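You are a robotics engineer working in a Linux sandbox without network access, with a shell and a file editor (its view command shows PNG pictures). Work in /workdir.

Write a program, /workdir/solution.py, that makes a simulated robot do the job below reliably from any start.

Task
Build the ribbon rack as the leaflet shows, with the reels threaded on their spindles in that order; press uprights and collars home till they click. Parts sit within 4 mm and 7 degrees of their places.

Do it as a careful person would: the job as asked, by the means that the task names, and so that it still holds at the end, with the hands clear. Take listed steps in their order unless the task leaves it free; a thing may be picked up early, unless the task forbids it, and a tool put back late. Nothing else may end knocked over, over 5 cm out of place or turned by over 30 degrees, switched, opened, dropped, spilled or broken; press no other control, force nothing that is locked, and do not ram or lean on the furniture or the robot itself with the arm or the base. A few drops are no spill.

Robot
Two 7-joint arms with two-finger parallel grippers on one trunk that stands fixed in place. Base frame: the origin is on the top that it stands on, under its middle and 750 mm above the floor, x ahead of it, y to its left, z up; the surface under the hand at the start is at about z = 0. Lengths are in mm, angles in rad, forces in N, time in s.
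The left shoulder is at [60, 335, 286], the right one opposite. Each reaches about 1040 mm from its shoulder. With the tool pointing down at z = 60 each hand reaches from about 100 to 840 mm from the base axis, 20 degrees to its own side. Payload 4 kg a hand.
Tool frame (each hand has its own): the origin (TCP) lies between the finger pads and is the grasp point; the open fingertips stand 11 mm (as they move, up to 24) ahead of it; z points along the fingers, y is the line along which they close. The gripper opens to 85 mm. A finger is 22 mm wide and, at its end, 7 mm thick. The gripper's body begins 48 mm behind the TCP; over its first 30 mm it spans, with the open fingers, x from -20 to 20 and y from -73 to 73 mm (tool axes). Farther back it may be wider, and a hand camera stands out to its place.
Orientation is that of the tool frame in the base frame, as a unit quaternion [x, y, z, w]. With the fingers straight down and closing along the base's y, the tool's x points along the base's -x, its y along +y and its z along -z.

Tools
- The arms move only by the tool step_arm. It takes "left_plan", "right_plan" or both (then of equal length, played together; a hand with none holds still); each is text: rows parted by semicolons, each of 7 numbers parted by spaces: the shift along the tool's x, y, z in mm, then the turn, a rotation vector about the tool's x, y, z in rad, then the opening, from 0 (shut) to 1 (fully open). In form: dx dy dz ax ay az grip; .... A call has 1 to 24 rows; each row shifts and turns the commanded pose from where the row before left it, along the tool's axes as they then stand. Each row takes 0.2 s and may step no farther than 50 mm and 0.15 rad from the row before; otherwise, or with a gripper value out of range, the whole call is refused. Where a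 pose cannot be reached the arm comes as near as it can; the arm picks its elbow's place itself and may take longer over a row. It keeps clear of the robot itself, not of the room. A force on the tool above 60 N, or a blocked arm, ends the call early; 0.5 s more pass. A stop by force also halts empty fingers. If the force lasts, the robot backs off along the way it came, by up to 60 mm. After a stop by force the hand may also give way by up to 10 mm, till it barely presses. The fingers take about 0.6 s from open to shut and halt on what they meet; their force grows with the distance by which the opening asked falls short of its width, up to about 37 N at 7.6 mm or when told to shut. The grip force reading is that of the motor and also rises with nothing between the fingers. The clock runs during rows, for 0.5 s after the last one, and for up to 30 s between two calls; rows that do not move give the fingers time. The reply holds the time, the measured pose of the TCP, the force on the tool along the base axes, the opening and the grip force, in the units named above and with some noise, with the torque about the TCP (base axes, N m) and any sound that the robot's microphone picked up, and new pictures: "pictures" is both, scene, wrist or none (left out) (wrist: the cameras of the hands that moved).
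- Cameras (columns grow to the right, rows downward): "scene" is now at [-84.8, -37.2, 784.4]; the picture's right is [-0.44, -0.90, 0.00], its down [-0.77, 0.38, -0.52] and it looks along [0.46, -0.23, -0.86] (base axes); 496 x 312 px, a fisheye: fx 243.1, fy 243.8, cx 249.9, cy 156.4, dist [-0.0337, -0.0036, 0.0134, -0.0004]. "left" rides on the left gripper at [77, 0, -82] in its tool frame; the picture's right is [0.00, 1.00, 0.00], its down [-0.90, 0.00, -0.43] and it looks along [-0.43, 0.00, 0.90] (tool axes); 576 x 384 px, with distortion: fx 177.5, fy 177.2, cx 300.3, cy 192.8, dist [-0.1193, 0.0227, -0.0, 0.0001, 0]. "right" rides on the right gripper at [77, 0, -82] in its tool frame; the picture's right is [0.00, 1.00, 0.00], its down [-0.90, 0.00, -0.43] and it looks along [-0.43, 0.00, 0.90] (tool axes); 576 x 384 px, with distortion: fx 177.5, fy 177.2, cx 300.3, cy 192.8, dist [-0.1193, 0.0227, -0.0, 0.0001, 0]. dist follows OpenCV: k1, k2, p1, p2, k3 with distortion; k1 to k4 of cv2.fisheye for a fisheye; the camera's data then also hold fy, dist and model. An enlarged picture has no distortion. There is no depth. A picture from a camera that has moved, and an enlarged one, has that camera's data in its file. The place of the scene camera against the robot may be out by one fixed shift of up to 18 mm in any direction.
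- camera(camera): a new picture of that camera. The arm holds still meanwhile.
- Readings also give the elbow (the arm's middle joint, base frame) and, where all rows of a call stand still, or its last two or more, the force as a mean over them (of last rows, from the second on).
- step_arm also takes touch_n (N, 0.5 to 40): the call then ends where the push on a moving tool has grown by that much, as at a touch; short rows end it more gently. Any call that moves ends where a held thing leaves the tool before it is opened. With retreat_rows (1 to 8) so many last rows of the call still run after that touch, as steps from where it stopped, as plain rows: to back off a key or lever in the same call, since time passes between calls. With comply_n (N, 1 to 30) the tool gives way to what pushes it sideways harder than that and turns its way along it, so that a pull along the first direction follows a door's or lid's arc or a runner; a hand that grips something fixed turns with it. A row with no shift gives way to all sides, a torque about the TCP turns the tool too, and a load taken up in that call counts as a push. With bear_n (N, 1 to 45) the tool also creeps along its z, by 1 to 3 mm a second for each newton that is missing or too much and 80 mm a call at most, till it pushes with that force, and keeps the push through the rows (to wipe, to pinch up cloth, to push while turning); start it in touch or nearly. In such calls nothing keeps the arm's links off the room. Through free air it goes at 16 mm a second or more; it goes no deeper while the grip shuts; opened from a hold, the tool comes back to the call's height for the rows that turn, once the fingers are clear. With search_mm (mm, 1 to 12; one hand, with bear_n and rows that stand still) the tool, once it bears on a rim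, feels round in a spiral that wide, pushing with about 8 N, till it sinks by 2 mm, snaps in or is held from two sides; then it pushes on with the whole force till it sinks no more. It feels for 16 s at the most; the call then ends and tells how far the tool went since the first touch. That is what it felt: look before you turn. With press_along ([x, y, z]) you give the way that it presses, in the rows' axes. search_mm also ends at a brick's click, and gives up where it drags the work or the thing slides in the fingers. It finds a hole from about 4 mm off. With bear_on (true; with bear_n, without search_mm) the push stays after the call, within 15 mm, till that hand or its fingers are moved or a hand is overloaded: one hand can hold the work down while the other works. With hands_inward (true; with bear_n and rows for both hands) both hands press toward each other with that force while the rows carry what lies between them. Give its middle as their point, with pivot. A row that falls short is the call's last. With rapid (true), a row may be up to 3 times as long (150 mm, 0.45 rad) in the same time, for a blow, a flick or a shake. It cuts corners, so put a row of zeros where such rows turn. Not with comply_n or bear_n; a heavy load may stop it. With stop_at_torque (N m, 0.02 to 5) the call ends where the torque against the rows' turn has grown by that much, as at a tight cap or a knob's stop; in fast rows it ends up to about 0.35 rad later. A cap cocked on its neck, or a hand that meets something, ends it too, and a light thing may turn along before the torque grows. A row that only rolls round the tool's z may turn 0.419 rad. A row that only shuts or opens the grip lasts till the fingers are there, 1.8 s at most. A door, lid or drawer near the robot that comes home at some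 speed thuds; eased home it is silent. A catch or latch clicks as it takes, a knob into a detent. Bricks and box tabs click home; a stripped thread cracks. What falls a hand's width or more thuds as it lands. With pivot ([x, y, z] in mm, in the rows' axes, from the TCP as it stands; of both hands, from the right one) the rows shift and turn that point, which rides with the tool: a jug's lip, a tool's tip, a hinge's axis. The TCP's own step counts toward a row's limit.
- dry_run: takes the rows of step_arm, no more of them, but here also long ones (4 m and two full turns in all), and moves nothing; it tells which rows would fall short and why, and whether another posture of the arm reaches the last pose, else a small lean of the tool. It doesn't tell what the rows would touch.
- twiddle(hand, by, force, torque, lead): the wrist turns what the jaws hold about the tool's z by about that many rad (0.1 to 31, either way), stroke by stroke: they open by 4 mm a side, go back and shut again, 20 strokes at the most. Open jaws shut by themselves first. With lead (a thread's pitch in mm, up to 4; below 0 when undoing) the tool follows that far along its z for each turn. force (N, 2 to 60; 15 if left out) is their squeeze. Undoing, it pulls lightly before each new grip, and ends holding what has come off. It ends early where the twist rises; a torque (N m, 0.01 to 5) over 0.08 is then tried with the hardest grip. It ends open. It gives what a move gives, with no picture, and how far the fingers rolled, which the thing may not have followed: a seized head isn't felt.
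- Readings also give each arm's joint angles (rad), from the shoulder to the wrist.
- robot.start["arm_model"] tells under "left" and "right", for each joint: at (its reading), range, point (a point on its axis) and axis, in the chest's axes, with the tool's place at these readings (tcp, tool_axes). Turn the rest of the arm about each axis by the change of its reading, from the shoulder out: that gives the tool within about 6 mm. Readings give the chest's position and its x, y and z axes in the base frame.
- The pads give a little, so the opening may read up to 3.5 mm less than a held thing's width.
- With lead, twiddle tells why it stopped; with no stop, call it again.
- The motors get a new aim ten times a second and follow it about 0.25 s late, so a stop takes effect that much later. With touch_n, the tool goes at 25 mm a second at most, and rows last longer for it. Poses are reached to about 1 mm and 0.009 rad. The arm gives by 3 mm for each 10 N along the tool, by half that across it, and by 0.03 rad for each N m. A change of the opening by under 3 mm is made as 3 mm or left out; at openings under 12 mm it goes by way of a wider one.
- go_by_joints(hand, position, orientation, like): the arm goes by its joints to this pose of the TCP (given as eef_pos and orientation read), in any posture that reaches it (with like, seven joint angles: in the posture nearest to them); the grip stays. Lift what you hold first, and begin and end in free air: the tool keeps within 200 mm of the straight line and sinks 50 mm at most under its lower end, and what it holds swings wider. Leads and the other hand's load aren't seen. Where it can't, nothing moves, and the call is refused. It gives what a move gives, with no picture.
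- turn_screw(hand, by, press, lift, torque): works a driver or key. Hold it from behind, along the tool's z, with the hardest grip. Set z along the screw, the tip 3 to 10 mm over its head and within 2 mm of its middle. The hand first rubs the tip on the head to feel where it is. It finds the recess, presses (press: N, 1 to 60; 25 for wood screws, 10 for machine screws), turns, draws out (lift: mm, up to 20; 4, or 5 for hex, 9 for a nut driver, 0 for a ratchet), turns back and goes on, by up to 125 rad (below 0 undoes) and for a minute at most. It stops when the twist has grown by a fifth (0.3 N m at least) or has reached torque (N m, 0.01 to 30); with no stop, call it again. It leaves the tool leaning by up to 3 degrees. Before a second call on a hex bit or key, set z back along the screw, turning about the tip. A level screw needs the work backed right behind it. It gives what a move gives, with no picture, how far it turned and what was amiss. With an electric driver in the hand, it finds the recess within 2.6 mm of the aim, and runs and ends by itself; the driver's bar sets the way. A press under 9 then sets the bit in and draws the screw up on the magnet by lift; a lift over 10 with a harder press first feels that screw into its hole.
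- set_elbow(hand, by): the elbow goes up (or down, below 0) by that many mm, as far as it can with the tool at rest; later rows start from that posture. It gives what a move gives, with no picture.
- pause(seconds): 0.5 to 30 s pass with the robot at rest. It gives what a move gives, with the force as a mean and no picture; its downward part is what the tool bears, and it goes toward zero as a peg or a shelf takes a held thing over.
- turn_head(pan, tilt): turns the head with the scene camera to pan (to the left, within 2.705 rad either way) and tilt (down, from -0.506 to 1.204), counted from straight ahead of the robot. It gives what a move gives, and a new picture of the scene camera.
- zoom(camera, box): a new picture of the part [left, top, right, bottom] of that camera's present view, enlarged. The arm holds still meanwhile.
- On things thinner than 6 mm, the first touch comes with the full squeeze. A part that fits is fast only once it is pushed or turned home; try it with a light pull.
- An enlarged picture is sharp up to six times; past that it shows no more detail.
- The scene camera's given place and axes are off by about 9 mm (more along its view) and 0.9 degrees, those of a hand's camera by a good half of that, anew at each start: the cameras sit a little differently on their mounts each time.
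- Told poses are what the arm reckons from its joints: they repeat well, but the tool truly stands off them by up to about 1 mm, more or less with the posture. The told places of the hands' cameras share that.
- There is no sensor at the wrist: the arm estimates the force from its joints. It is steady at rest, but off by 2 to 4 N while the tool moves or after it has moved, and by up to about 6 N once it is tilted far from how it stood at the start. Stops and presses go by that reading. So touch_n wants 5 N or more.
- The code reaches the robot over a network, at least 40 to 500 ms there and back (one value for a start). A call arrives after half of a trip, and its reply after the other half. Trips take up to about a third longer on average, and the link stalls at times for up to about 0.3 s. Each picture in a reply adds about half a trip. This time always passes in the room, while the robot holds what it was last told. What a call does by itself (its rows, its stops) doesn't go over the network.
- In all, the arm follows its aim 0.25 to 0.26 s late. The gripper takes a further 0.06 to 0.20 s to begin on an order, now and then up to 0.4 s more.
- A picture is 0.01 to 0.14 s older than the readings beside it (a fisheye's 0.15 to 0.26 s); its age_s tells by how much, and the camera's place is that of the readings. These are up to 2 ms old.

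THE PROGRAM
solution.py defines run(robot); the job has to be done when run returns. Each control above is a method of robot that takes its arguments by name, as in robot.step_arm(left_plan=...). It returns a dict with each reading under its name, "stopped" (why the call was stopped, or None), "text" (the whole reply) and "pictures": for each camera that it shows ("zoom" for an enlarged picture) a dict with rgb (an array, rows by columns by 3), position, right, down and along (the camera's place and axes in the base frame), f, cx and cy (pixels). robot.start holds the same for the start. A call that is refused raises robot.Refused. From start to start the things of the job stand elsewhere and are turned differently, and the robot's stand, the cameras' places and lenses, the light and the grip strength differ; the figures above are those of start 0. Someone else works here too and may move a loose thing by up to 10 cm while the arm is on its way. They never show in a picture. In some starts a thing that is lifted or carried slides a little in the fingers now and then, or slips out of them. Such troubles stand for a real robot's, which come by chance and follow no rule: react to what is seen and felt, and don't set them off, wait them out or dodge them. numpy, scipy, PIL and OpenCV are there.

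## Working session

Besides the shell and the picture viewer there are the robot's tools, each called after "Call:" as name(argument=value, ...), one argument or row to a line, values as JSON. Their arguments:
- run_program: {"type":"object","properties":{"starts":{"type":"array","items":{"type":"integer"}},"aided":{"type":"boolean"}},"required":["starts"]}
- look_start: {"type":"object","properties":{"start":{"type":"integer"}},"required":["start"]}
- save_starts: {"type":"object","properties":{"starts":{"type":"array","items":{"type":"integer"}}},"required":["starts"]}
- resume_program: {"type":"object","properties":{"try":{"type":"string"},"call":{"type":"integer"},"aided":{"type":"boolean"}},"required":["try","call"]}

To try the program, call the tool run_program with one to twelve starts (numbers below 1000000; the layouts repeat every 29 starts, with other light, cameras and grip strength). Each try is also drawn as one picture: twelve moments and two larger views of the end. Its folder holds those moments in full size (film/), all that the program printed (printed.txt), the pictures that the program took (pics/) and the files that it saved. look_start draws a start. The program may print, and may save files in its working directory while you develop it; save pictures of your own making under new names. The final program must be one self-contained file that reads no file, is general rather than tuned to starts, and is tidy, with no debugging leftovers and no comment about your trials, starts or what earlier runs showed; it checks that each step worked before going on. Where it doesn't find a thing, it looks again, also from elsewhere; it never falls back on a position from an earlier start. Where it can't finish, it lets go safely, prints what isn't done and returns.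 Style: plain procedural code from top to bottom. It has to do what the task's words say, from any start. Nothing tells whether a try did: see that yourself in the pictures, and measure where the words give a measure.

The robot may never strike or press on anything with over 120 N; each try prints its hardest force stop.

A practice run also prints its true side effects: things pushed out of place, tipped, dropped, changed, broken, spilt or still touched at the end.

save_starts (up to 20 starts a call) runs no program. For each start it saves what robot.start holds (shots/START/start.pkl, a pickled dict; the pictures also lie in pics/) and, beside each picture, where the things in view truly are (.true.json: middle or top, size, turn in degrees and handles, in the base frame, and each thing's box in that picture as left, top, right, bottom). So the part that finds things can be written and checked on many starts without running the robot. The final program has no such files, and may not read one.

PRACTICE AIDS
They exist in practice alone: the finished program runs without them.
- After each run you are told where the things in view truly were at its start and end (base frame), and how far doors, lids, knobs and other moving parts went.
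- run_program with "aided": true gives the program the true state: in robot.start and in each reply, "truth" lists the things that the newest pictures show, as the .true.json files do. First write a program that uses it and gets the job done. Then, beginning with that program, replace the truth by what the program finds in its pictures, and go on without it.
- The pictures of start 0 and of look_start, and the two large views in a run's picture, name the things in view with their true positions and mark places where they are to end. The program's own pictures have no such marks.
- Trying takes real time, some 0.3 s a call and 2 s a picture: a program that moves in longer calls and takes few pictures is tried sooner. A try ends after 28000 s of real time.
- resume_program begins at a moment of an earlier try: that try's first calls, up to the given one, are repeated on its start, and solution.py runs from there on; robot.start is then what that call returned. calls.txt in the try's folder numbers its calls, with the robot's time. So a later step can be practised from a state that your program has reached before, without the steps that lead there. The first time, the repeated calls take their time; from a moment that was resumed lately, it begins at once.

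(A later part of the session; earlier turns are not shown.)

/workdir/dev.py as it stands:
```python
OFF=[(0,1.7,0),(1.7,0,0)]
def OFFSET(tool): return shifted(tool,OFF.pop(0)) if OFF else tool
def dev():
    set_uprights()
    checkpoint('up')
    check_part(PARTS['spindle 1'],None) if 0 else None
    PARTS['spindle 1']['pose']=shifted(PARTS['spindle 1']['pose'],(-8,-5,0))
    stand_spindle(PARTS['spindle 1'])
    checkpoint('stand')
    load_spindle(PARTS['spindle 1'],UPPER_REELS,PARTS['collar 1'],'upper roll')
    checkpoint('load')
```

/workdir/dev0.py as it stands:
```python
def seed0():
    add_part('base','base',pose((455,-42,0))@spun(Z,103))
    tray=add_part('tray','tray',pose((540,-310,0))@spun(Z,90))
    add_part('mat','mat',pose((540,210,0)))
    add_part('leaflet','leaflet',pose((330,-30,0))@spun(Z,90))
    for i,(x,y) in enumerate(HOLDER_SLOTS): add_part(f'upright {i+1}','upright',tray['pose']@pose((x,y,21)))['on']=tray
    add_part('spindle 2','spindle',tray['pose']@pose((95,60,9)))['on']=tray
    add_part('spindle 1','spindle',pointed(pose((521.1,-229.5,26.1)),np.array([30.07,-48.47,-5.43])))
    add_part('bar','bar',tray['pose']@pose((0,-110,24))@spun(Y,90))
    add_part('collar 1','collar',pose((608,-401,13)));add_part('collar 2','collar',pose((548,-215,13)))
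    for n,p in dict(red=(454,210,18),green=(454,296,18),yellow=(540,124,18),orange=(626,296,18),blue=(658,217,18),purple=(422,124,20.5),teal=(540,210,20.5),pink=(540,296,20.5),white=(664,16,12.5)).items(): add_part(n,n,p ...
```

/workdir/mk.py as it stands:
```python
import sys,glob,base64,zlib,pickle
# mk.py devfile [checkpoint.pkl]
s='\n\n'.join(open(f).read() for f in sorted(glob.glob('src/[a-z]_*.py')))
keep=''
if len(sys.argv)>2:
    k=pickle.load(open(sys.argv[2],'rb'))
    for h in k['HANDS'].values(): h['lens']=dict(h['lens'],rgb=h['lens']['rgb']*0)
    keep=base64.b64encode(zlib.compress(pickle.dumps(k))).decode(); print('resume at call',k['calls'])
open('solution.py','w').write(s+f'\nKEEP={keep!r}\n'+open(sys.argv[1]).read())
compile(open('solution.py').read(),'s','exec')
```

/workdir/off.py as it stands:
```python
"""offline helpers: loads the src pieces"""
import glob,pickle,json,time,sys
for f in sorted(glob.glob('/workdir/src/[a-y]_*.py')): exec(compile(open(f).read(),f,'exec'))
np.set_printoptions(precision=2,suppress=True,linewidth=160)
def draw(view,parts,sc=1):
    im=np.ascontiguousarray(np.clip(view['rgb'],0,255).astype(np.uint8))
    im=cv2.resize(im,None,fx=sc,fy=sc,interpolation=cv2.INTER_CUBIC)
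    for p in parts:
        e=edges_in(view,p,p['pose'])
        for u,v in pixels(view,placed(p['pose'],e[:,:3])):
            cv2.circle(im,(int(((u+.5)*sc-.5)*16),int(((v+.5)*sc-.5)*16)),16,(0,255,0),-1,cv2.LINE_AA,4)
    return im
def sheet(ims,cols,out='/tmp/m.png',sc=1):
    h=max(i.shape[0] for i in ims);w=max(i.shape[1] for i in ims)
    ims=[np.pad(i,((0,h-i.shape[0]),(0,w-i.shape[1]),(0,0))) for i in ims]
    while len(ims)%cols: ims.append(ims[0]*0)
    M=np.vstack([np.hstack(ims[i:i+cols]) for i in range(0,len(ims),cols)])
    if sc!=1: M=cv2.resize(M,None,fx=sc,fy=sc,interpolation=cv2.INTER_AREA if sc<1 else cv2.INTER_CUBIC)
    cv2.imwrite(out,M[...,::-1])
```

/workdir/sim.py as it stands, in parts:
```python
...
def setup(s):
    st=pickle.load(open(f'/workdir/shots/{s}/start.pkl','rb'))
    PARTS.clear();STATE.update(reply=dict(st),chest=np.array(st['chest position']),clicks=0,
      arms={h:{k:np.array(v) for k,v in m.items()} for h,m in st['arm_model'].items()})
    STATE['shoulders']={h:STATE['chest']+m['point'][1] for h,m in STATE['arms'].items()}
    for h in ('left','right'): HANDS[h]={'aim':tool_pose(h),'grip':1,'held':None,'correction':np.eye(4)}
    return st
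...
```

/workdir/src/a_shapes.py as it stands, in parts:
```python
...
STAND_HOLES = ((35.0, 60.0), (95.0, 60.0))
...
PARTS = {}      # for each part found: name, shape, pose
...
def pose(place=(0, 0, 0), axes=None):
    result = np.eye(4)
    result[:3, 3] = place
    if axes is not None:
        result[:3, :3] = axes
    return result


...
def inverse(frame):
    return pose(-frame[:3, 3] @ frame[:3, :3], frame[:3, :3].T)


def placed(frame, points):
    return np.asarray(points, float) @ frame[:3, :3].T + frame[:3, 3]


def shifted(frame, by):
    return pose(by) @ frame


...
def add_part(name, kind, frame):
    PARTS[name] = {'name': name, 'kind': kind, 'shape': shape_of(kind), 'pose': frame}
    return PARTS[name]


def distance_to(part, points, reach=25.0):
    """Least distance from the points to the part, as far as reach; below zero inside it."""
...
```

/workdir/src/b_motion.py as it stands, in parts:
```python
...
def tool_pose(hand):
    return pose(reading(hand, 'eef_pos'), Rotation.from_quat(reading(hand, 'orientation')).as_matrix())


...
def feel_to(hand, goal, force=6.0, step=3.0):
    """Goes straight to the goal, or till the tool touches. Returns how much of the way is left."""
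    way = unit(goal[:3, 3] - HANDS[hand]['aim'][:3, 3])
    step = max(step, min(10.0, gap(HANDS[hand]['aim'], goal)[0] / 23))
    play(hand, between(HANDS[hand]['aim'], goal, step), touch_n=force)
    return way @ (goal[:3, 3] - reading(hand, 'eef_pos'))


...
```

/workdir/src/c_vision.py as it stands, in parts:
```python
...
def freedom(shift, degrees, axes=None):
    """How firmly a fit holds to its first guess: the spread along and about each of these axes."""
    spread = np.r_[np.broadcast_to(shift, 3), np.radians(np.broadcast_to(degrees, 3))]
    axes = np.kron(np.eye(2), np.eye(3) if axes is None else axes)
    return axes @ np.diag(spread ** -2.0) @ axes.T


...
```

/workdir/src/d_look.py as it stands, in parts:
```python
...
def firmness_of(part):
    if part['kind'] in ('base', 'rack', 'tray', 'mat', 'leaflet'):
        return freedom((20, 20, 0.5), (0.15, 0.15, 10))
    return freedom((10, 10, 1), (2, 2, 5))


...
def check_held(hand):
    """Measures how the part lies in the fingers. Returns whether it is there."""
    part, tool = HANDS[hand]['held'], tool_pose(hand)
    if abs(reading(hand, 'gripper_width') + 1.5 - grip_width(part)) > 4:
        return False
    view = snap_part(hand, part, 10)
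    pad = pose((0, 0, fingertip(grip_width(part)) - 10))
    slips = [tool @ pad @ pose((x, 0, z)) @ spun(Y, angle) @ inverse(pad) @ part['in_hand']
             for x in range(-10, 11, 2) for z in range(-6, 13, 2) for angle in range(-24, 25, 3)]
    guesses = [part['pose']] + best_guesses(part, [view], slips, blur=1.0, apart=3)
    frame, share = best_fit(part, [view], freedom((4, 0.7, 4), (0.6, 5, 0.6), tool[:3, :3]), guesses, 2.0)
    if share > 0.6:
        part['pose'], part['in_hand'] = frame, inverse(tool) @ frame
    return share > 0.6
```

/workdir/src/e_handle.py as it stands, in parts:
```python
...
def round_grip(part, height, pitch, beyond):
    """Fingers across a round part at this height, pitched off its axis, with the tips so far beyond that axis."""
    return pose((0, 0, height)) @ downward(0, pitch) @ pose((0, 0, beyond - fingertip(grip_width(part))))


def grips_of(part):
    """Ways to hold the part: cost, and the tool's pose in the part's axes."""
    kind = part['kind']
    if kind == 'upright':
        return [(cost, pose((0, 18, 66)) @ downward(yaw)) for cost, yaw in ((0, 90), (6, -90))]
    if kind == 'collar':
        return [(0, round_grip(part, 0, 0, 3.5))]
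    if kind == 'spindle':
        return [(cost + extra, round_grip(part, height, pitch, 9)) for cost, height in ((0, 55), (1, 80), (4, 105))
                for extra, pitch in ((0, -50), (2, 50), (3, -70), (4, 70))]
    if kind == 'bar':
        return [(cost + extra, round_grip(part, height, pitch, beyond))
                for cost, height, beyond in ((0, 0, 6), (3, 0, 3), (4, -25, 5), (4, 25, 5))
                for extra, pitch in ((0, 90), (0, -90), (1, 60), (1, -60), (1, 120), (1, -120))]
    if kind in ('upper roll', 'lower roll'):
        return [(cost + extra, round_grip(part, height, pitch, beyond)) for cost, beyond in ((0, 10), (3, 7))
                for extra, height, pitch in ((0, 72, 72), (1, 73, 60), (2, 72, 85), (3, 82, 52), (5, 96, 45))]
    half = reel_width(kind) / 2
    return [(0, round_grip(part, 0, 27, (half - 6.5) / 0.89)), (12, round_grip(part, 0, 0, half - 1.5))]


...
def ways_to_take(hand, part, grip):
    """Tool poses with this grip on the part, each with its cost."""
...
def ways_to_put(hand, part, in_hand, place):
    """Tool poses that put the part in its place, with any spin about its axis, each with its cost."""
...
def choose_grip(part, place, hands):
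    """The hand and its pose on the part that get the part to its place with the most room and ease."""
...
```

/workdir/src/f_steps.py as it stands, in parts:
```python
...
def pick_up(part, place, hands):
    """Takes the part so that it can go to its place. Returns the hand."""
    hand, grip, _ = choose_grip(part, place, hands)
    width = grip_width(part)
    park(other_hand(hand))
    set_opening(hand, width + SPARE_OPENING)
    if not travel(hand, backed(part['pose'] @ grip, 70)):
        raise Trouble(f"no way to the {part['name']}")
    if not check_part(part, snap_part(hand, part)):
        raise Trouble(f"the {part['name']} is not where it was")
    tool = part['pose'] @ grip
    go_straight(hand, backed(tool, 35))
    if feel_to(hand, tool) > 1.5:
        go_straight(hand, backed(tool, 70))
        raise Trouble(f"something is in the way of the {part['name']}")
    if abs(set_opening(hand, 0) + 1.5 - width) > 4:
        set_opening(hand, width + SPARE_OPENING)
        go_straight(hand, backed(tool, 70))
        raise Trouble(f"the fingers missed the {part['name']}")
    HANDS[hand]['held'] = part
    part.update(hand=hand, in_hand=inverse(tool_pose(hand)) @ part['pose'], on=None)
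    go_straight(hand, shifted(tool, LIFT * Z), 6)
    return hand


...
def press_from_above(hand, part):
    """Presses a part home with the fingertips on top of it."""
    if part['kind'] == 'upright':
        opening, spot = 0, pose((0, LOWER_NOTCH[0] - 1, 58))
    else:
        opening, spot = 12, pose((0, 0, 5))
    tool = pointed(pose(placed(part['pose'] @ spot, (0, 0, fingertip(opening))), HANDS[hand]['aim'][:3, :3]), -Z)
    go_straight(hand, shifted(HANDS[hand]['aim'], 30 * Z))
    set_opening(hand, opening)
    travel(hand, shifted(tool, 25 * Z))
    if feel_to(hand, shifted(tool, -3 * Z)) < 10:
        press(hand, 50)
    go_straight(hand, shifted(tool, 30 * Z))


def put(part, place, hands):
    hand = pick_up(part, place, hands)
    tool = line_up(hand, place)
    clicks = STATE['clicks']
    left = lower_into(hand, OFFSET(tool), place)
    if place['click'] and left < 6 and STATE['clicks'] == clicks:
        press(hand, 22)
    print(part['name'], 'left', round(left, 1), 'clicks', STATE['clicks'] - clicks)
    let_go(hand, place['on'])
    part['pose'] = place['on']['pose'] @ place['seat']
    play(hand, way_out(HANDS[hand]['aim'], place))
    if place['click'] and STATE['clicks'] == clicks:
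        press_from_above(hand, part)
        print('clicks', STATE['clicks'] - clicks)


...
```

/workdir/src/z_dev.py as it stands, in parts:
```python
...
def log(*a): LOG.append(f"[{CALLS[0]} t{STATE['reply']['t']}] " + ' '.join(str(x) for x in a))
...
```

View /tmp/m.png

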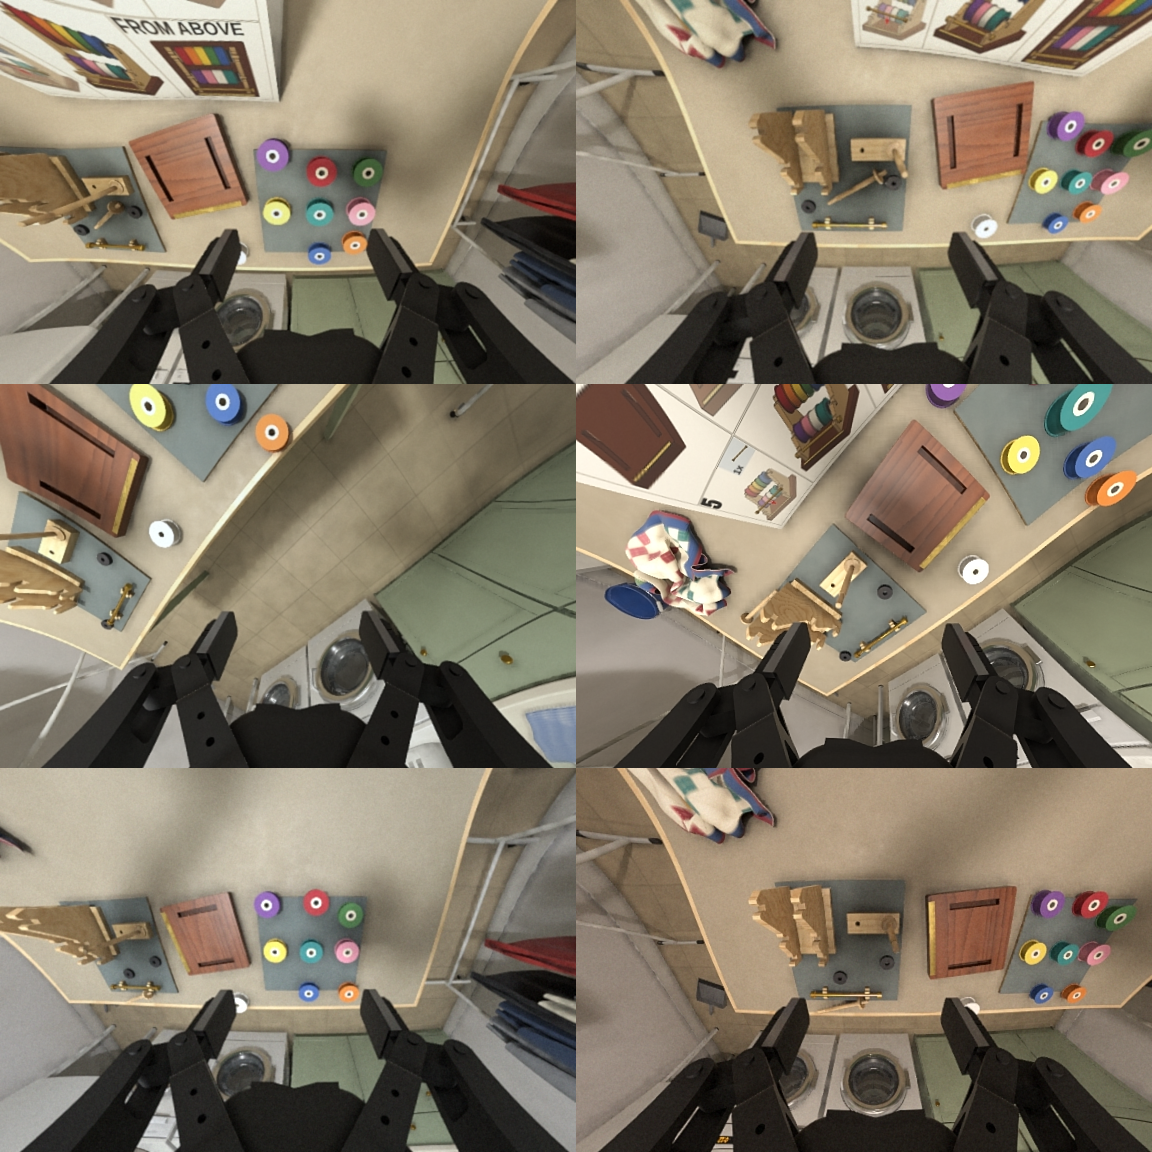

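```bash
cd /workdir && cut -c1-330 runs/012*/log.txt | sed -e 's/ q\[[^]]*\]//' -e 's/the force on the tool changed by as much as was asked.*/TOUCH/'; cat runs/012*/printed.txt | tail -20
```

```text
  33 step_arm right 3r  t70.5 p[442.0, -6.1, 220.7] e[ 0.3 -0.1  1.4] F[-0.4, -1.7, 0.6] w23.9 
  34 step_arm right 21r  t75.5 p[466.3, -344.9, 158.3] e[1.3 0.1 1.3] F[-1.1, -0.9, 0.1] w23.9 
  35 step_arm right 1r  t76.4 p[464.9, -345.3, 157.1] e[-0.1 -0.3  0.1] F[-0.1, -1.6, 0.7] w23.9 
[36 t76.4] fit 0 c36 upright 1 0.94 d[0.2 0.4 0.5] r[ 0.8  0.3 -0.5] at [ 483.2 -344.6   21.5]
  37 step_arm right 2r  t78.1 p[466.3, -346.5, 122.9] e[ 0.5 -0.6  0.3] F[0.2, -3.5, 1.4] w23.9 
  38 step_arm right 12r {'touch_n': 6.0} t81.3 p[466.1, -345.9, 87.6] e[ 0.5 -0.5 -0. ] F[-1.4, -0.8, 0.6] w23.9 
  39 step_arm right 3r  t83.1 p[466.1, -345.9, 87.8] e[ 0.5 -0.5  0.2] F[-1.0, -0.7, 0.8] w12.0 
  40 step_arm right 6r  t85.1 p[466.2, -346.0, 118.0] e[ 0.6 -0.6  0.4] F[0.0, -0.5, -0.4] w12.0 
  41 step_arm right 18r  t89.6 p[444.9, -154.3, 267.9] e[1.3 0.3 0.3] F[-0.9, -1.4, -0.2] w12.0 
  42 step_arm right 17r  t93.8 p[424.9, 17.5, 112.0] e[ 1.1  0.3 -0.2] F[0.5, 0.2, 1.4] w12.0 
[43 t93.8] fit 1 c43 upright 1 0.90 d[ 0.1 -0.3 -3.5] r[ 0.7  0.5 -0.4] at [441.7  21.5  42.3]
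[44 t93.8] fit 2 c44 base 0.98 d[ 0.3  0.  -0.2] r[ 0.1 -0.   0. ] at [455.3 -42.8  -0.2]
  45 step_arm right 1r  t95.8 p[423.7, 19.5, 115.3] e[ 0.4 -0.4 -0.1] F[-0.4, -2.0, -1.6] w12.0 
  46 step_arm right 8r {'touch_n': 6} t97.8 p[423.9, 19.7, 105.7] e[ 0.6 -0.2 12.3] F[0.7, -3.1, -0.1] w12.0 stopped in row 6 (right hand): TOUCH
  47 step_arm right 3r {'bear_n': 9, 'search_mm': 4, 'press_along': [-0.006260662085234745, -0.014229333610064367, 0.9998791577862136]} t100.9 p[422.6, 18.6, 95.9] e[-0.7 -1.3 -9.8] F[0.0, -3.2, 1.7] w12.0 the right tool went since the first touch: [-0.6, -1.1, -9.5] stopped in row 3 (right 
  48 step_arm right 1r {'touch_n': 6.0} t101.9 p[422.7, 18.8, 95.8] e[0.1 0.2 2.4] F[-0.2, -3.2, 3.3] w12.0 
  49 step_arm right 3r  t103.3 p[422.8, 18.9, 95.7] e[0.2 0.3 6.3] F[-1.8, -4.7, 10.7] w12.0 
  50 step_arm right 3r  t104.6 p[423.2, 19.2, 95.7] e[ 0.6  0.6 10.3] F[-3.1, -6.2, 18.1] w12.0 
  51 step_arm right 3r  t106.0 p[424.0, 18.3, 94.6] e[ 1.4 -0.3 12.2] F[-2.9, -8.3, 23.6] w12.0 heard: snap
  52 step_arm right 3r  t107.4 p[424.0, 18.3, 94.6] e[ 1.4 -0.3  0. ] F[2.8, -2.9, 0.7] w12.0 
  53 step_arm right 3r  t109.2 p[422.7, 18.9, 95.5] e[0.1 0.3 0.9] F[0.5, -1.4, 1.3] w17.2 
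  54 step_arm right 2r  t110.3 p[422.6, 18.9, 117.3] e[0.  0.3 0.7] F[0.2, -1.4, 0.5] w17.2 
  55 step_arm right 3r  t112.0 p[422.8, 19.0, 117.5] e[0.2 0.4 0.9] F[0.7, -1.5, 0.7] w23.9 
  56 step_arm right 13r  t115.4 p[441.2, -173.6, 157.9] e[-0.7  0.4  0.9] F[0.0, -1.0, -0.3] w23.9 
  57 step_arm right 12r  t118.6 p[464.9, -404.7, 156.9] e[-0.1  0.3 -0.1] F[-0.6, -1.4, -0.1] w23.9 
  58 step_arm right 1r  t119.6 p[464.8, -404.9, 157.5] e[-0.2  0.1  0.5] F[0.5, 0.4, -0.9] w23.9 
[59 t119.6] fit 3 c59 upright 2 0.95 d[ 0.4 -0.   0.5] r[ 0.5  0.1 -0.2] at [ 483.4 -405.    21.5]
  60 step_arm right 2r  t121.3 p[465.3, -405.6, 122.5] e[-0.3  0.2 -0.1] F[-0.5, -1.9, 0.9] w23.9 
  61 step_arm right 12r {'touch_n': 6.0} t124.5 p[465.5, -405.8, 88.2] e[-0.  -0.3  0.6] F[1.3, -1.9, -0.7] w23.9 
  62 step_arm right 3r  t126.0 p[465.5, -405.7, 88.3] e[-0.  -0.2  0.7] F[1.6, -1.7, -0.4] w12.0 
  63 step_arm right 6r  t128.0 p[465.7, -405.9, 118.4] e[ 0.2 -0.4  0.8] F[-0.5, -1.0, -1.7] w12.0 
  64 step_arm right 16r  t132.1 p[459.2, -247.5, 266.3] e[ 0.9  1.  -1.3] F[0.0, -1.7, -0.1] w12.0 
  65 step_arm right 15r  t135.9 p[453.8, -110.6, 111.0] e[ 1.8  0.6 -1.4] F[0.4, -0.9, 0.3] w12.0 
  66 step_arm right 1r  t136.8 p[452.4, -111.2, 112.6] e[0.4 0.  0.2] F[0.0, -0.8, 0.3] w12.0 
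[67 t136.8] fit 4 c67 upright 2 0.92 d[0.1 0.  0.1] r[ 0.8  0.2 -0.6] at [ 470.  -106.8   46. ]
[68 t136.8] fit 5 c68 base 0.94 d[-0.7 -0.  -0.2] r[-0.  -0.   0.1] at [454.6 -42.8  -0.4]
  69 step_arm right 1r  t138.8 p[453.2, -110.6, 111.9] e[ 0.4 -0.1 -0.2] F[-0.3, -2.0, -1.6] w12.0 
  70 step_arm right 8r {'touch_n': 6} t140.8 p[453.4, -110.2, 103.0] e[ 0.6  0.3 12.9] F[-0.7, -1.1, 0.5] w12.0 stopped in row 6 (right hand): TOUCH
  71 step_arm right 3r {'bear_n': 9, 'search_mm': 4, 'press_along': [-0.0007100865398933367, -0.017637775227599923, 0.999844190192715]} t145.8 p[450.6, -109.7, 96.3] e[-2.2  0.8 -6.7] F[-0.6, -2.1, 0.4] w12.0 the right tool went since the first touch: [-2.5, 0.3, -6.4] stopped in row 3 (righ
  72 step_arm right 2r {'touch_n': 6.0} t147.0 p[450.7, -109.6, 96.3] e[0.1 0.1 6.2] F[-0.6, -0.9, 0.5] w12.0 stopped in row 2 (right hand): TOUCH
  73 step_arm right 3r  t148.6 p[450.7, -109.6, 96.2] e[ 0.1  0.1 -0.1] F[0.0, -0.9, 0.4] w17.2 
  74 step_arm right 2r  t149.8 p[450.8, -110.1, 118.7] e[ 0.2 -0.4  0.4] F[0.5, -2.0, 0.2] w17.2 
  75 step_arm right 2r  t150.9 p[450.8, -109.6, 148.6] e[0.2 0.1 0.3] F[-1.0, -1.8, 0.5] w17.2 
  76 step_arm right 3r  t152.7 p[450.9, -109.5, 148.3] e[0.3 0.2 0. ] F[-0.8, -1.9, 0.6] w0.0 
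  77 step_arm right 2r  t154.1 p[481.6, -104.3, 129.7] e[ 0.2 -0.  -0.6] F[-0.9, -1.0, 0.7] w0.0 
  78 step_arm right 10r {'touch_n': 6.0} t156.5 p[482.1, -104.2, 115.5] e[ 0.7  0.1 13.2] F[-1.3, 0.3, 1.4] w0.0 stopped in row 8 (right hand): TOUCH
  79 step_arm right 1r  t157.4 p[481.8, -104.1, 135.9] e[0.4 0.2 0.6] F[-1.3, -1.5, 0.7] w0.0 
[79 t157.4] checkpoint up
    dev()
    ~~~^^
  File "solution.py", line 1157, in dev
    stand_spindle(PARTS['spindle 1'])
    ~~~~~~~~~~~~~^^^^^^^^^^^^^^^^^^^^
  File "solution.py", line 1074, in stand_spindle
    put(spindle, place_on(tray, seat, [(0, 0, 26)]), ('right', 'left'))
    ~~~^^^^^^^^^^^^^^^^^^^^^^^^^^^^^^^^^^^^^^^^^^^^^^^^^^^^^^^^^^^^^^^^
  File "solution.py", line 1036, in put
    hand = pick_up(part, place, hands)
  File "solution.py", line 938, in pick_up
    hand, grip, _ = choose_grip(part, place, hands)
                    ~~~~~~~~~~~^^^^^^^^^^^^^^^^^^^^
  File "solution.py", line 914, in choose_grip
    raise Trouble(f"no way to get the {part['name']} to its place")
<run_path>.Trouble: no way to get the spindle 1 to its place

  78 step_arm right 10r {'touch_n': 6.0} t156.5 p[482.1, -104.2, 115.5] e[ 0.7  0.1 13.2] F[-1.3, 0.3, 1.4] w0.0 q[ 0.3  0.6 -0.3  1.7  0.3  0.9 -0.5] stopped in row 8 (right hand): the force on the tool changed by as much as was asked; the commanded pose now lies on the row's line, as far along as the tool got
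  79 step_arm right 1r  t157.4 p[481.8, -104.1, 135.9] e[0.4 0.2 0.6] F[-1.3, -1.5, 0.7] w0.0 q[ 0.3  0.6 -0.4  1.6  0.2  0.9 -0.5] 
[79 t157.4] checkpoint up
```

```bash
cd /workdir && cat > t5.py <<'E'
exec(open('/workdir/sim.py').read().split("if __name__")[0]); exec(open('/workdir/dev0.py').read())
setup(0); seed0()
del PARTS['upright 1'],PARTS['upright 2']; b=PARTS.pop('base'); add_part('rack','rack',b['pose'])
sp=PARTS['spindle 1']; tray=PARTS['tray']
sp['pose']=shifted(sp['pose'],(-8,-5,0))
pl=dict(on=tray,seat=pose((*STAND_HOLES[0],9)),way=[(0,0,26)],aside=0)
for cost,g in grips_of(sp):
    t=ways_to_take('right',sp,g); p=ways_to_put('right',sp,inverse(g),pl)
    print(cost,round(g[2,3]),g[:3,2],len(t),len(p),[round(a,1) for a,_ in t[:3]],[round(a,1) for a,_ in p[:3]])
g=grips_of(sp)[0][1]
tool=tray['pose']@pl['seat']@g
for q in PARTS.values(): print(q['name'],distance_to(q,placed(tool,sp['shape']['skin'])),end='; ')
E
python3 t5.py; cat runs/012*/calls.txt | tail -3
```

```text
0 65 [ 0.77  0.   -0.64] 0 15 [] [np.float64(3.1), np.float64(3.1), np.float64(3.1)]
2 65 [-0.77  0.   -0.64] 0 17 [] [np.float64(3.1), np.float64(3.1), np.float64(3.1)]
3 60 [ 0.94  0.   -0.34] 0 6 [] [np.float64(4.4), np.float64(4.4), np.float64(4.4)]
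4 60 [-0.94  0.   -0.34] 0 13 [] [np.float64(4.4), np.float64(4.4), np.float64(4.4)]
1 90 [ 0.77  0.   -0.64] 0 15 [] [np.float64(3.1), np.float64(3.1), np.float64(3.1)]
3 90 [-0.77  0.   -0.64] 0 17 [] [np.float64(3.1), np.float64(3.1), np.float64(3.1)]
4 85 [ 0.94  0.   -0.34] 0 12 [] [np.float64(4.4), np.float64(4.4), np.float64(4.4)]
5 85 [-0.94  0.   -0.34] 0 15 [] [np.float64(4.4), np.float64(4.4), np.float64(4.4)]
4 115 [ 0.77  0.   -0.64] 0 17 [] [np.float64(3.1), np.float64(3.1), np.float64(3.1)]
6 115 [-0.77  0.   -0.64] 0 17 [] [np.float64(3.1), np.float64(3.1), np.float64(3.1)]
7 110 [ 0.94  0.   -0.34] 0 12 [] [np.float64(4.4), np.float64(4.4), np.float64(4.4)]
8 110 [-0.94  0.   -0.34] 0 15 [] [np.float64(4.4), np.float64(4.4), np.float64(4.4)]
tray -12.113022047142103; mat 25.0; leaflet 25.0; spindle 2 -2.3241961583750665; spindle 1 19.362514027268098; bar 25.0; collar 1 25.0; collar 2 25.0; red 25.0; green 25.0; yellow 25.0; orange 25.0; blue 25.0; purple 25.0; teal 25.0; pink 25.0; white 25.0; rack 25.0; 77 154.1 s step_arm
78 156.5 s step_arm
79 157.4 s step_arm
```

```bash
cd /workdir && python3 - <<'E'
import re
def sub(f,a,b):
    s=open(f).read(); assert s.count(a)==1,(f,a,s.count(a)); open(f,'w').write(s.replace(a,b))
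sub('src/e_handle.py',"""        return [(cost + extra, round_grip(part, height, pitch, 9)) for cost, height in ((0, 55), (1, 80), (4, 105))
                for extra, pitch in ((0, -50), (2, 50), (3, -70), (4, 70))]""",
"""        return [(cost + extra + more, round_grip(part, height, pitch, beyond)) for more, beyond in ((0, 8), (2, 5), (6, 2))
                for cost, height in ((0, 50), (1, 75), (4, 105)) for extra, pitch in ((0, -55), (2, 55), (3, -72), (4, 72))]""")
sub('src/d_look.py',"""    return freedom((10, 10, 1), (2, 2, 5))""","""    if part['kind'] == 'upright':
        return freedom((10, 10, 1), (0.01, 0.01, 5))
    return freedom((10, 10, 1), (2, 2, 5))""")
sub('src/d_look.py',"freedom((4, 0.7, 4), (0.6, 5, 0.6), tool[:3, :3])","freedom((4, 0.05, 4), (0.01, 5, 0.01), tool[:3, :3])")
sub('src/f_steps.py',"""    part.update(hand=hand, in_hand=inverse(tool_pose(hand)) @ part['pose'], on=None)
""","""    part.update(hand=hand, in_hand=inverse(grip), on=None)
""")
sub('src/f_steps.py',"if place['click'] and left < 6 and","if place['click'] and left < 9 and")
sub('src/f_steps.py',"""    if feel_to(hand, shifted(tool, -3 * Z)) < 10:""","""    if feel_to(hand, shifted(tool, -3 * Z)) < 14:""")
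E
sed -i 's/^OFF=.*/OFF=[]/' dev.py
cat >> t5.py <<'E'
t=time.time();print(choose_grip(sp,pl,('right','left')),time.time()-t)
E
python3 t5.py | tail -14;  python3 mk.py dev.py runs/011_start0/cp_cal.pkl
```

```text
9 88 [-0.82  0.   -0.57] 1 17 [np.float64(16.0)] [np.float64(3.4), np.float64(3.4), np.float64(3.4)]
10 82 [ 0.95  0.   -0.31] 1 10 [np.float64(1.9)] [np.float64(4.5), np.float64(4.5), np.float64(4.5)]
11 82 [-0.95  0.   -0.31] 1 12 [np.float64(2.5)] [np.float64(4.5), np.float64(4.5), np.float64(4.5)]
10 118 [ 0.82  0.   -0.57] 0 17 [] [np.float64(3.4), np.float64(3.4), np.float64(3.4)]
12 118 [-0.82  0.   -0.57] 0 17 [] [np.float64(3.4), np.float64(3.4), np.float64(3.4)]
13 112 [ 0.95  0.   -0.31] 1 10 [np.float64(2.5)] [np.float64(4.5), np.float64(4.5), np.float64(4.5)]
14 112 [-0.95  0.   -0.31] 1 13 [np.float64(3.2)] [np.float64(4.5), np.float64(4.5), np.float64(4.5)]
tray -12.496266366229143; mat 25.0; leaflet 25.0; spindle 2 -2.420981483916769; spindle 1 19.227941498205634; bar 25.0; collar 1 25.0; collar 2 25.0; red 25.0; green 25.0; yellow 25.0; orange 25.0; blue 25.0; purple 25.0; teal 25.0; pink 25.0; white 25.0; rack 25.0; ('right', array([[-0.29,  0.87,  0.41, -7.78],
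       [ 0.5 ,  0.5 , -0.71, 13.48],
       [-0.82,  0.  , -0.57, 60.9 ],
       [ 0.  ,  0.  ,  0.  ,  1.  ]]), array([[  -0.15,   -0.97,    0.21,  475.97],
       [  -0.55,    0.26,    0.79, -290.03],
       [  -0.82,    0.  ,   -0.57,   69.9 ],
       [   0.  ,    0.  ,    0.  ,    1.  ]])) 1.9510774612426758
resume at call 32
```

Call:
resume_program(
  try="011_start0",
  call=32,
)

```text
start 0: the program ran to its end; ended at 494 s after 191 calls; force stops 0; side effects: none; picture: runs/013_start0/film.png
truly, at the start (base frame, mm): ribbon rack base middle [455.0, -42.0, 12.0], turned 103.0 degrees; reel spindle middle [561.0, -292.0, 19.0], turned 32.0 degrees; narrow ribbon reel middle [454.0, 210.0, 18.0], turned 90.0 degrees; narrow ribbon reel middle [626.0, 296.0, 18.0], turned 90.0 degrees; narrow ribbon reel middle [540.0, 124.0, 18.0], turned 90.0 degrees; narrow ribbon reel middle [454.0, 296.0, 18.0], turned 90.0 degrees; narrow ribbon reel middle [658.0, 217.0, 18.0], turned 83.0 degrees; reel spindle middle [480.0, -215.0, 84.0], turned 90.0 degrees; wide ribbon reel middle [422.0, 124.0, 21.0], turned 167.0 degrees; wide ribbon reel middle [540.0, 296.0, 21.0], turned 90.0 degrees; wide ribbon reel middle [664.0, 16.0, 13.0], turned 145.0 degrees; wide ribbon reel middle [540.0, 210.0, 21.0], turned 90.0 degrees; guide bar middle [650.0, -310.0, 24.0], turned 90.0 degrees; rack upright middle [483.0, -405.0, 69.0], turned 90.0 degrees; rack upright middle [483.0, -345.0, 69.0], turned 90.0 degrees; spindle collar middle [608.0, -401.0, 13.0], turned -90.0 degrees
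truly, at the end (base frame, mm): ribbon rack base middle [455.0, -42.0, 12.0], turned 103.0 degrees; reel spindle middle [481.0, -274.0, 84.0], turned -164.0 degrees; narrow ribbon reel middle [481.0, -274.0, 40.0], turned 90.0 degrees; narrow ribbon reel middle [481.0, -274.0, 60.0], turned 90.0 degrees; narrow ribbon reel middle [480.0, -275.0, 80.0], turned 90.0 degrees; narrow ribbon reel middle [480.0, -274.0, 100.0], turned 90.0 degrees; narrow ribbon reel middle [480.0, -275.0, 120.0], turned 82.0 degrees; reel spindle middle [480.0, -215.0, 84.0], turned 90.0 degrees; wide ribbon reel middle [422.0, 124.0, 21.0], turned 167.0 degrees; wide ribbon reel middle [540.0, 296.0, 21.0], turned 90.0 degrees; wide ribbon reel middle [664.0, 16.0, 13.0], turned 145.0 degrees; wide ribbon reel middle [540.0, 210.0, 21.0], turned 90.0 degrees; guide bar middle [650.0, -310.0, 24.0], turned 90.0 degrees; rack upright middle [469.0, -107.0, 72.0], turned 103.0 degrees; rack upright middle [440.0, 22.0, 72.0], turned 103.0 degrees; spindle collar middle [481.0, -274.0, 137.0], turned -73.0 degrees
upright 1 left 2.2 clicks 1
upright 2 left 2.4 clicks 1
cp up 75 t 147.1 cpu 3
spindle 1 left -0.7 clicks 0
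cp stand 94 t 188.2 cpu 7
red left 2.4 clicks 0
orange left 1.7 clicks 0
yellow left 1.4 clicks 0
green left 1.3 clicks 0
blue left 0.5 clicks 0
collar 1 left 25.1 clicks 0
clicks 1
cp load 223 t 494.1 cpu 15
```

```bash
cd /workdir && cat > lg.sh <<'E'
#!/bin/bash
# lg.sh run from to
cut -c1-330 runs/$1*/log.txt | sed -e 's/ q\[[^]]*\]//' -e 's/the force on the tool changed by as much as was asked.*/TOUCH/' -e "s/, 'press_along.*}/}/" -e 's/step_arm //' -e 's/stopped in row/st/' -e 's/(\(left\|right\) hand)//' | awk -v a=$2 -v b=$3 '{n=$1; gsub(/\[/,"",n); if(n+0>=a && n+0<=b) print}'
E
chmod +x lg.sh; ./lg.sh 013 76 118; echo; ./lg.sh 013 196 230
```

```text
  76 right 3r  t151.7 p[451.2, -111.3, 112.6] e[-0.9 -0.  -0.3] F[-0.5, -1.7, 1.8] w22.1 
  77 right 15r  t155.5 p[517.6, -228.4, 187.9] e[-0.3  0.2  0. ] F[1.0, -0.3, -1.1] w22.1 
  78 right 14r  t159.0 p[571.9, -323.8, 88.2] e[ 0.2  0.8 -0.9] F[-1.9, 0.3, 0.7] w22.1 
  79 right 1r  t160.0 p[571.4, -324.8, 90.0] e[-0.3 -0.2  0.9] F[-1.2, -0.6, 1.1] w22.1 
[80 t160.0] fit 6 c80 spindle 1 0.72 d[ 0.  -7.6 -0.3] r[-0.1 -0.2  4.6] at [ 513.1 -242.1   25.8]
  81 right 2r  t161.7 p[564.4, -310.1, 63.4] e[-0.1 -0.7  0.9] F[-1.5, -2.2, -0.4] w22.1 
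  82 right 12r {'touch_n': 6.0} t164.9 p[550.6, -292.3, 36.6] e[ 0.2 -0.5  0.8] F[-0.9, -0.5, 0.5] w22.1 
  83 right 3r  t166.5 p[550.5, -292.3, 36.6] e[ 0.1 -0.5  0.8] F[-1.2, -0.4, 0.9] w9.7 
  84 right 5r  t168.3 p[550.5, -292.1, 67.4] e[ 0.1 -0.3  1.6] F[-1.7, -1.0, -0.7] w9.7 
  85 right 20r  t174.1 p[510.5, -291.2, 82.6] e[ 0.2 -1.1  1.4] F[-2.1, -0.2, -1.0] w9.7 
  86 right 19r  t178.7 p[471.5, -289.6, 96.8] e[-0.7 -1.1  0.9] F[-1.8, 0.4, -0.5] w9.7 
  87 right 1r  t179.6 p[473.1, -287.8, 95.6] e[ 0.9  0.7 -0.3] F[-0.8, -0.4, -0.3] w9.7 
[88 t179.6] fit 7 c88 spindle 1 0.68 d[ 0.9  1.6 -6.5] r[-0.2  0.1 -0. ] at [ 481.7 -272.9   28.1]
[89 t179.6] fit 8 c89 tray 0.98 d[-0.5  0.2 -0.6] r[-0.1 -0.   0. ] at [ 539.5 -309.8   -0.6]
  90 right 1r  t181.7 p[471.6, -289.8, 102.0] e[0.9 0.3 0.3] F[-3.0, 0.2, -1.4] w9.7 
  91 right 1r  t182.6 p[470.3, -290.4, 100.6] e[-0.4 -0.3 -1.1] F[-2.6, -0.8, -1.4] w9.7 
  92 right 9r {'touch_n': 6} t185.2 p[470.2, -290.6, 75.0] e[-0.5 -0.5 -0.7] F[-2.5, -0.4, 0.3] w9.7 
  93 right 3r  t186.8 p[470.3, -290.5, 75.0] e[-0.4 -0.4 -0.7] F[-2.1, -0.7, -0.2] w14.5 
  94 right 3r  t188.2 p[470.4, -290.0, 101.0] e[-0.3  0.1 -0.7] F[-3.2, -0.7, -2.4] w14.5 
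[94 t188.2] checkpoint stand
  95 right 3r  t191.2 p[470.4, -290.1, 100.8] e[-0.3 -0.  -0.9] F[-2.8, -0.2, -2.1] w65.9 
  96 right 17r  t195.5 p[470.8, -146.2, 200.6] e[-0.8  0.4 -1.1] F[-1.2, -0.4, 0.4] w65.9 
  97 right 17r  t199.7 p[471.8, 56.7, 200.2] e[-1.   0.1 -1.5] F[-3.0, -1.8, 0.0] w65.9 
  98 right 16r  t203.7 p[472.3, 176.1, 93.0] e[-1.2 -0.1 -1.6] F[-1.0, -0.6, -0.3] w65.9 
  99 right 1r  t204.7 p[473.1, 176.1, 94.3] e[-0.4 -0.1 -0.3] F[-0.8, -0.6, -0.7] w65.9 
[100 t204.7] fit 9 c100 red 1.00 d[ 0.5 -0.2  0.2] r[-0.2 -0.1 -0. ] at [454.5 209.8  18.2]
  101 right 2r  t206.4 p[466.3, 190.4, 63.2] e[ 0.3  0.5 -0.5] F[-0.3, -1.5, -0.6] w65.9 
  102 right 12r {'touch_n': 6.0} t209.5 p[458.6, 203.7, 32.8] e[0.5 0.1 0.4] F[-0.6, -2.6, 0.5] w65.9 
  103 right 3r  t211.3 p[458.7, 203.6, 32.8] e[0.6 0.  0.4] F[-0.6, -2.5, 0.3] w54.0 
  104 right 6r  t213.3 p[458.8, 203.2, 63.6] e[ 0.7 -0.4  1.2] F[-1.7, -0.9, 0.6] w54.0 
  105 right 19r  t218.1 p[478.4, -13.2, 218.3] e[-1.1  0.   0.7] F[-1.8, 0.6, -0.8] w54.0 
  106 right 18r  t222.4 p[509.5, -329.2, 192.7] e[-1.2 -0.7  0.1] F[0.5, -1.7, 0.3] w54.0 
  107 right 1r  t223.4 p[511.0, -328.5, 192.8] e[ 0.3 -0.   0.2] F[-0.9, -1.3, -1.3] w54.0 
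[108 t223.4] fit 10 c108 red 0.94 d[-0.2  0.5  0.1] r[0.3 0.2 0. ] at [ 507.1 -321.6  178.7]
[109 t223.4] fit 11 c109 spindle 1 0.98 d[-0.2  0.1 -0.3] r[-0.   0.1 -0. ] at [ 479.3 -274.7    8.1]
  110 right 3r  t225.8 p[483.3, -281.0, 192.7] e[-0.1  0.   0.4] F[-1.3, -0.1, -0.5] w54.0 
  111 right 24r {'touch_n': 6} t231.4 p[483.1, -280.3, 123.2] e[-0.2  0.9  1.9] F[-0.3, -1.5, -1.0] w54.0 
  112 right 23r {'touch_n': 6} t236.8 p[483.0, -280.4, 55.7] e[-0.2  0.9  2.4] F[-0.5, -1.5, 0.4] w54.0 
  113 right 3r  t238.4 p[483.2, -280.4, 55.9] e[0.  0.9 2.6] F[-0.6, -1.1, 0.5] w58.8 
  114 right 12r  t241.6 p[483.4, -280.7, 196.4] e[0.  0.3 4.1] F[-0.5, 0.1, -0.2] w58.8 
  115 right 3r  t243.6 p[483.2, -280.3, 196.1] e[-0.2  0.7  3.8] F[-0.3, 0.4, -0.7] w65.9 
  116 right 17r  t247.8 p[551.2, 41.4, 197.6] e[0.4 0.4 5.3] F[0.0, -1.7, -0.1] w65.9 
  117 right 17r  t251.9 p[598.5, 269.0, 101.0] e[0.1 0.6 6.4] F[-0.8, -1.2, 1.3] w65.9 
  118 right 1r  t252.9 p[597.9, 268.2, 94.9] e[-0.5 -0.2  0.3] F[-1.2, -1.4, -0.5] w65.9 

  196 go_by_joints left 1r {'position': [440.0, 520.0, 345.0], 'orientation': [-0.7071067811865475, 0.7071067811865475, 4.3297802811774664e-17, 4.3297802811774664e-17], 'like': [-1.15, 0.5, -0.85, 1.4, 0.38, 1.48, 1.75]} t434.0 p[440.3, 520.2, 344.9] e[ 0.3  0.2 -0.1] F[0.6, 0.2, -0.4] w59.2
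  197 right 3r  t435.8 p[439.6, -520.2, 344.9] e[-0.4 -0.2 -0.1] F[-1.4, -1.6, -0.4] w42.4 
  198 right 16r  t439.8 p[608.0, -401.0, 102.9] e[0.  0.  0.2] F[0.0, -0.4, 1.0] w42.4 
[199 t439.8] fit 24 c199 collar 1 0.93 d[0.9 0.5 3.1] r[-0.2  0.1  1.9] at [ 608.9 -400.5   16.1]
  200 right 2r  t441.5 p[608.9, -400.1, 71.9] e[-0.1  0.2  1. ] F[0.3, 1.1, 0.1] w42.4 
  201 right 12r {'touch_n': 6.0} t444.6 p[608.8, -399.7, 36.8] e[-0.1  0.7  0.9] F[-1.1, -3.3, 1.0] w42.4 
  202 right 3r  t446.2 p[609.0, -400.1, 37.3] e[0.1 0.3 1.4] F[-1.1, -3.8, 0.2] w31.5 
  203 right 6r  t448.2 p[608.8, -400.8, 67.2] e[-0.1 -0.4  1.3] F[0.1, -1.8, -1.2] w31.5 
  204 right 16r  t452.5 p[458.5, -307.2, 191.5] e[-0.6  0.1  1. ] F[0.4, -0.4, -0.5] w31.5 
  205 right 1r  t453.5 p[458.3, -307.5, 190.1] e[-0.8 -0.2 -0.4] F[0.4, -2.6, -0.2] w31.3 
[206 t453.5] fit 25 c206 collar 1 0.97 d[ 0.5  0.7 -1.4] r[ 1.5 -0.9  0. ] at [ 458.9 -306.9  169. ]
[207 t453.5] fit 26 c207 spindle 1 1.00 d[1.9 3.3 0.3] r[ 2.4 -0.5 -1.6] at [ 480.9 -271.2    8.7]
  208 right 2r  t455.9 p[478.9, -276.9, 191.5] e[-0.3  0.2 -0.5] F[-0.8, -1.0, 0.3] w31.3 
  209 right 12r {'touch_n': 6} t457.6 p[479.8, -276.9, 187.3] e[ 0.3 -0.9 29.3] F[0.0, -1.0, 1.4] w31.3 st 5 : TOUCH
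  210 right 3r {'bear_n': 9, 'search_mm': 4} t475.0 p[480.0, -276.5, 186.8] e[ 0.8  0.4 -0.5] F[0.6, -0.9, 8.3] w31.3 the right tool went since the first touch: [-0.4, 0.3, -0.4]
  211 right 9r {'touch_n': 6.0} t476.4 p[478.7, -276.6, 183.1] e[-1.3 -0.1 25.1] F[1.1, -1.1, 0.2] w30.9 st 3 : TOUCH
  212 right 3r  t477.9 p[478.7, -276.6, 183.4] e[-1.3 -0.1  0.3] F[0.8, -1.0, 0.4] w34.9 
  213 right 3r  t479.3 p[477.9, -277.4, 218.1] e[-1.8  0.2  1. ] F[0.8, -2.1, -0.2] w34.9 
  214 right 2r  t480.5 p[477.9, -277.4, 247.6] e[-1.8  0.2  0.5] F[-0.4, -0.5, 0.1] w34.9 
  215 right 3r  t482.1 p[477.9, -277.2, 247.6] e[-1.8  0.4  0.5] F[-0.4, -0.7, 0.1] w12.0 
  216 right 3r  t483.5 p[477.9, -276.3, 190.7] e[-1.7 -0.2 -0.2] F[-0.8, -1.4, 0.9] w12.0 
  217 right 1r  t484.6 p[479.9, -276.0, 191.5] e[0.3 0.1 0.6] F[-0.6, -1.5, 0.6] w12.0 
  218 right 10r {'touch_n': 6.0} t487.6 p[480.0, -276.2, 167.4] e[ 0.4 -0.1  4.5] F[-1.0, -1.7, 1.4] w12.0 st 10 : TOUCH
  219 right 3r  t489.0 p[480.4, -276.1, 167.2] e[0.8 0.  3.8] F[-1.6, -2.1, 8.6] w12.0 
  220 right 3r  t490.4 p[480.9, -275.1, 167.1] e[1.3 1.  7.7] F[-2.3, -2.3, 16.0] w12.0 
  221 right 3r  t491.8 p[481.3, -275.1, 165.9] e[ 1.7  1.  10.5] F[-2.7, -2.2, 22.7] w12.0 heard: snap
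  222 right 2r  t492.9 p[479.5, -276.3, 166.2] e[-0.1 -0.2  0.3] F[-0.6, -3.3, 3.0] w12.0 
  223 right 2r  t494.1 p[479.4, -275.8, 195.4] e[-0.2  0.3 -0.5] F[-0.7, -1.8, 0.9] w12.0 
[223 t494.1] checkpoint load
```

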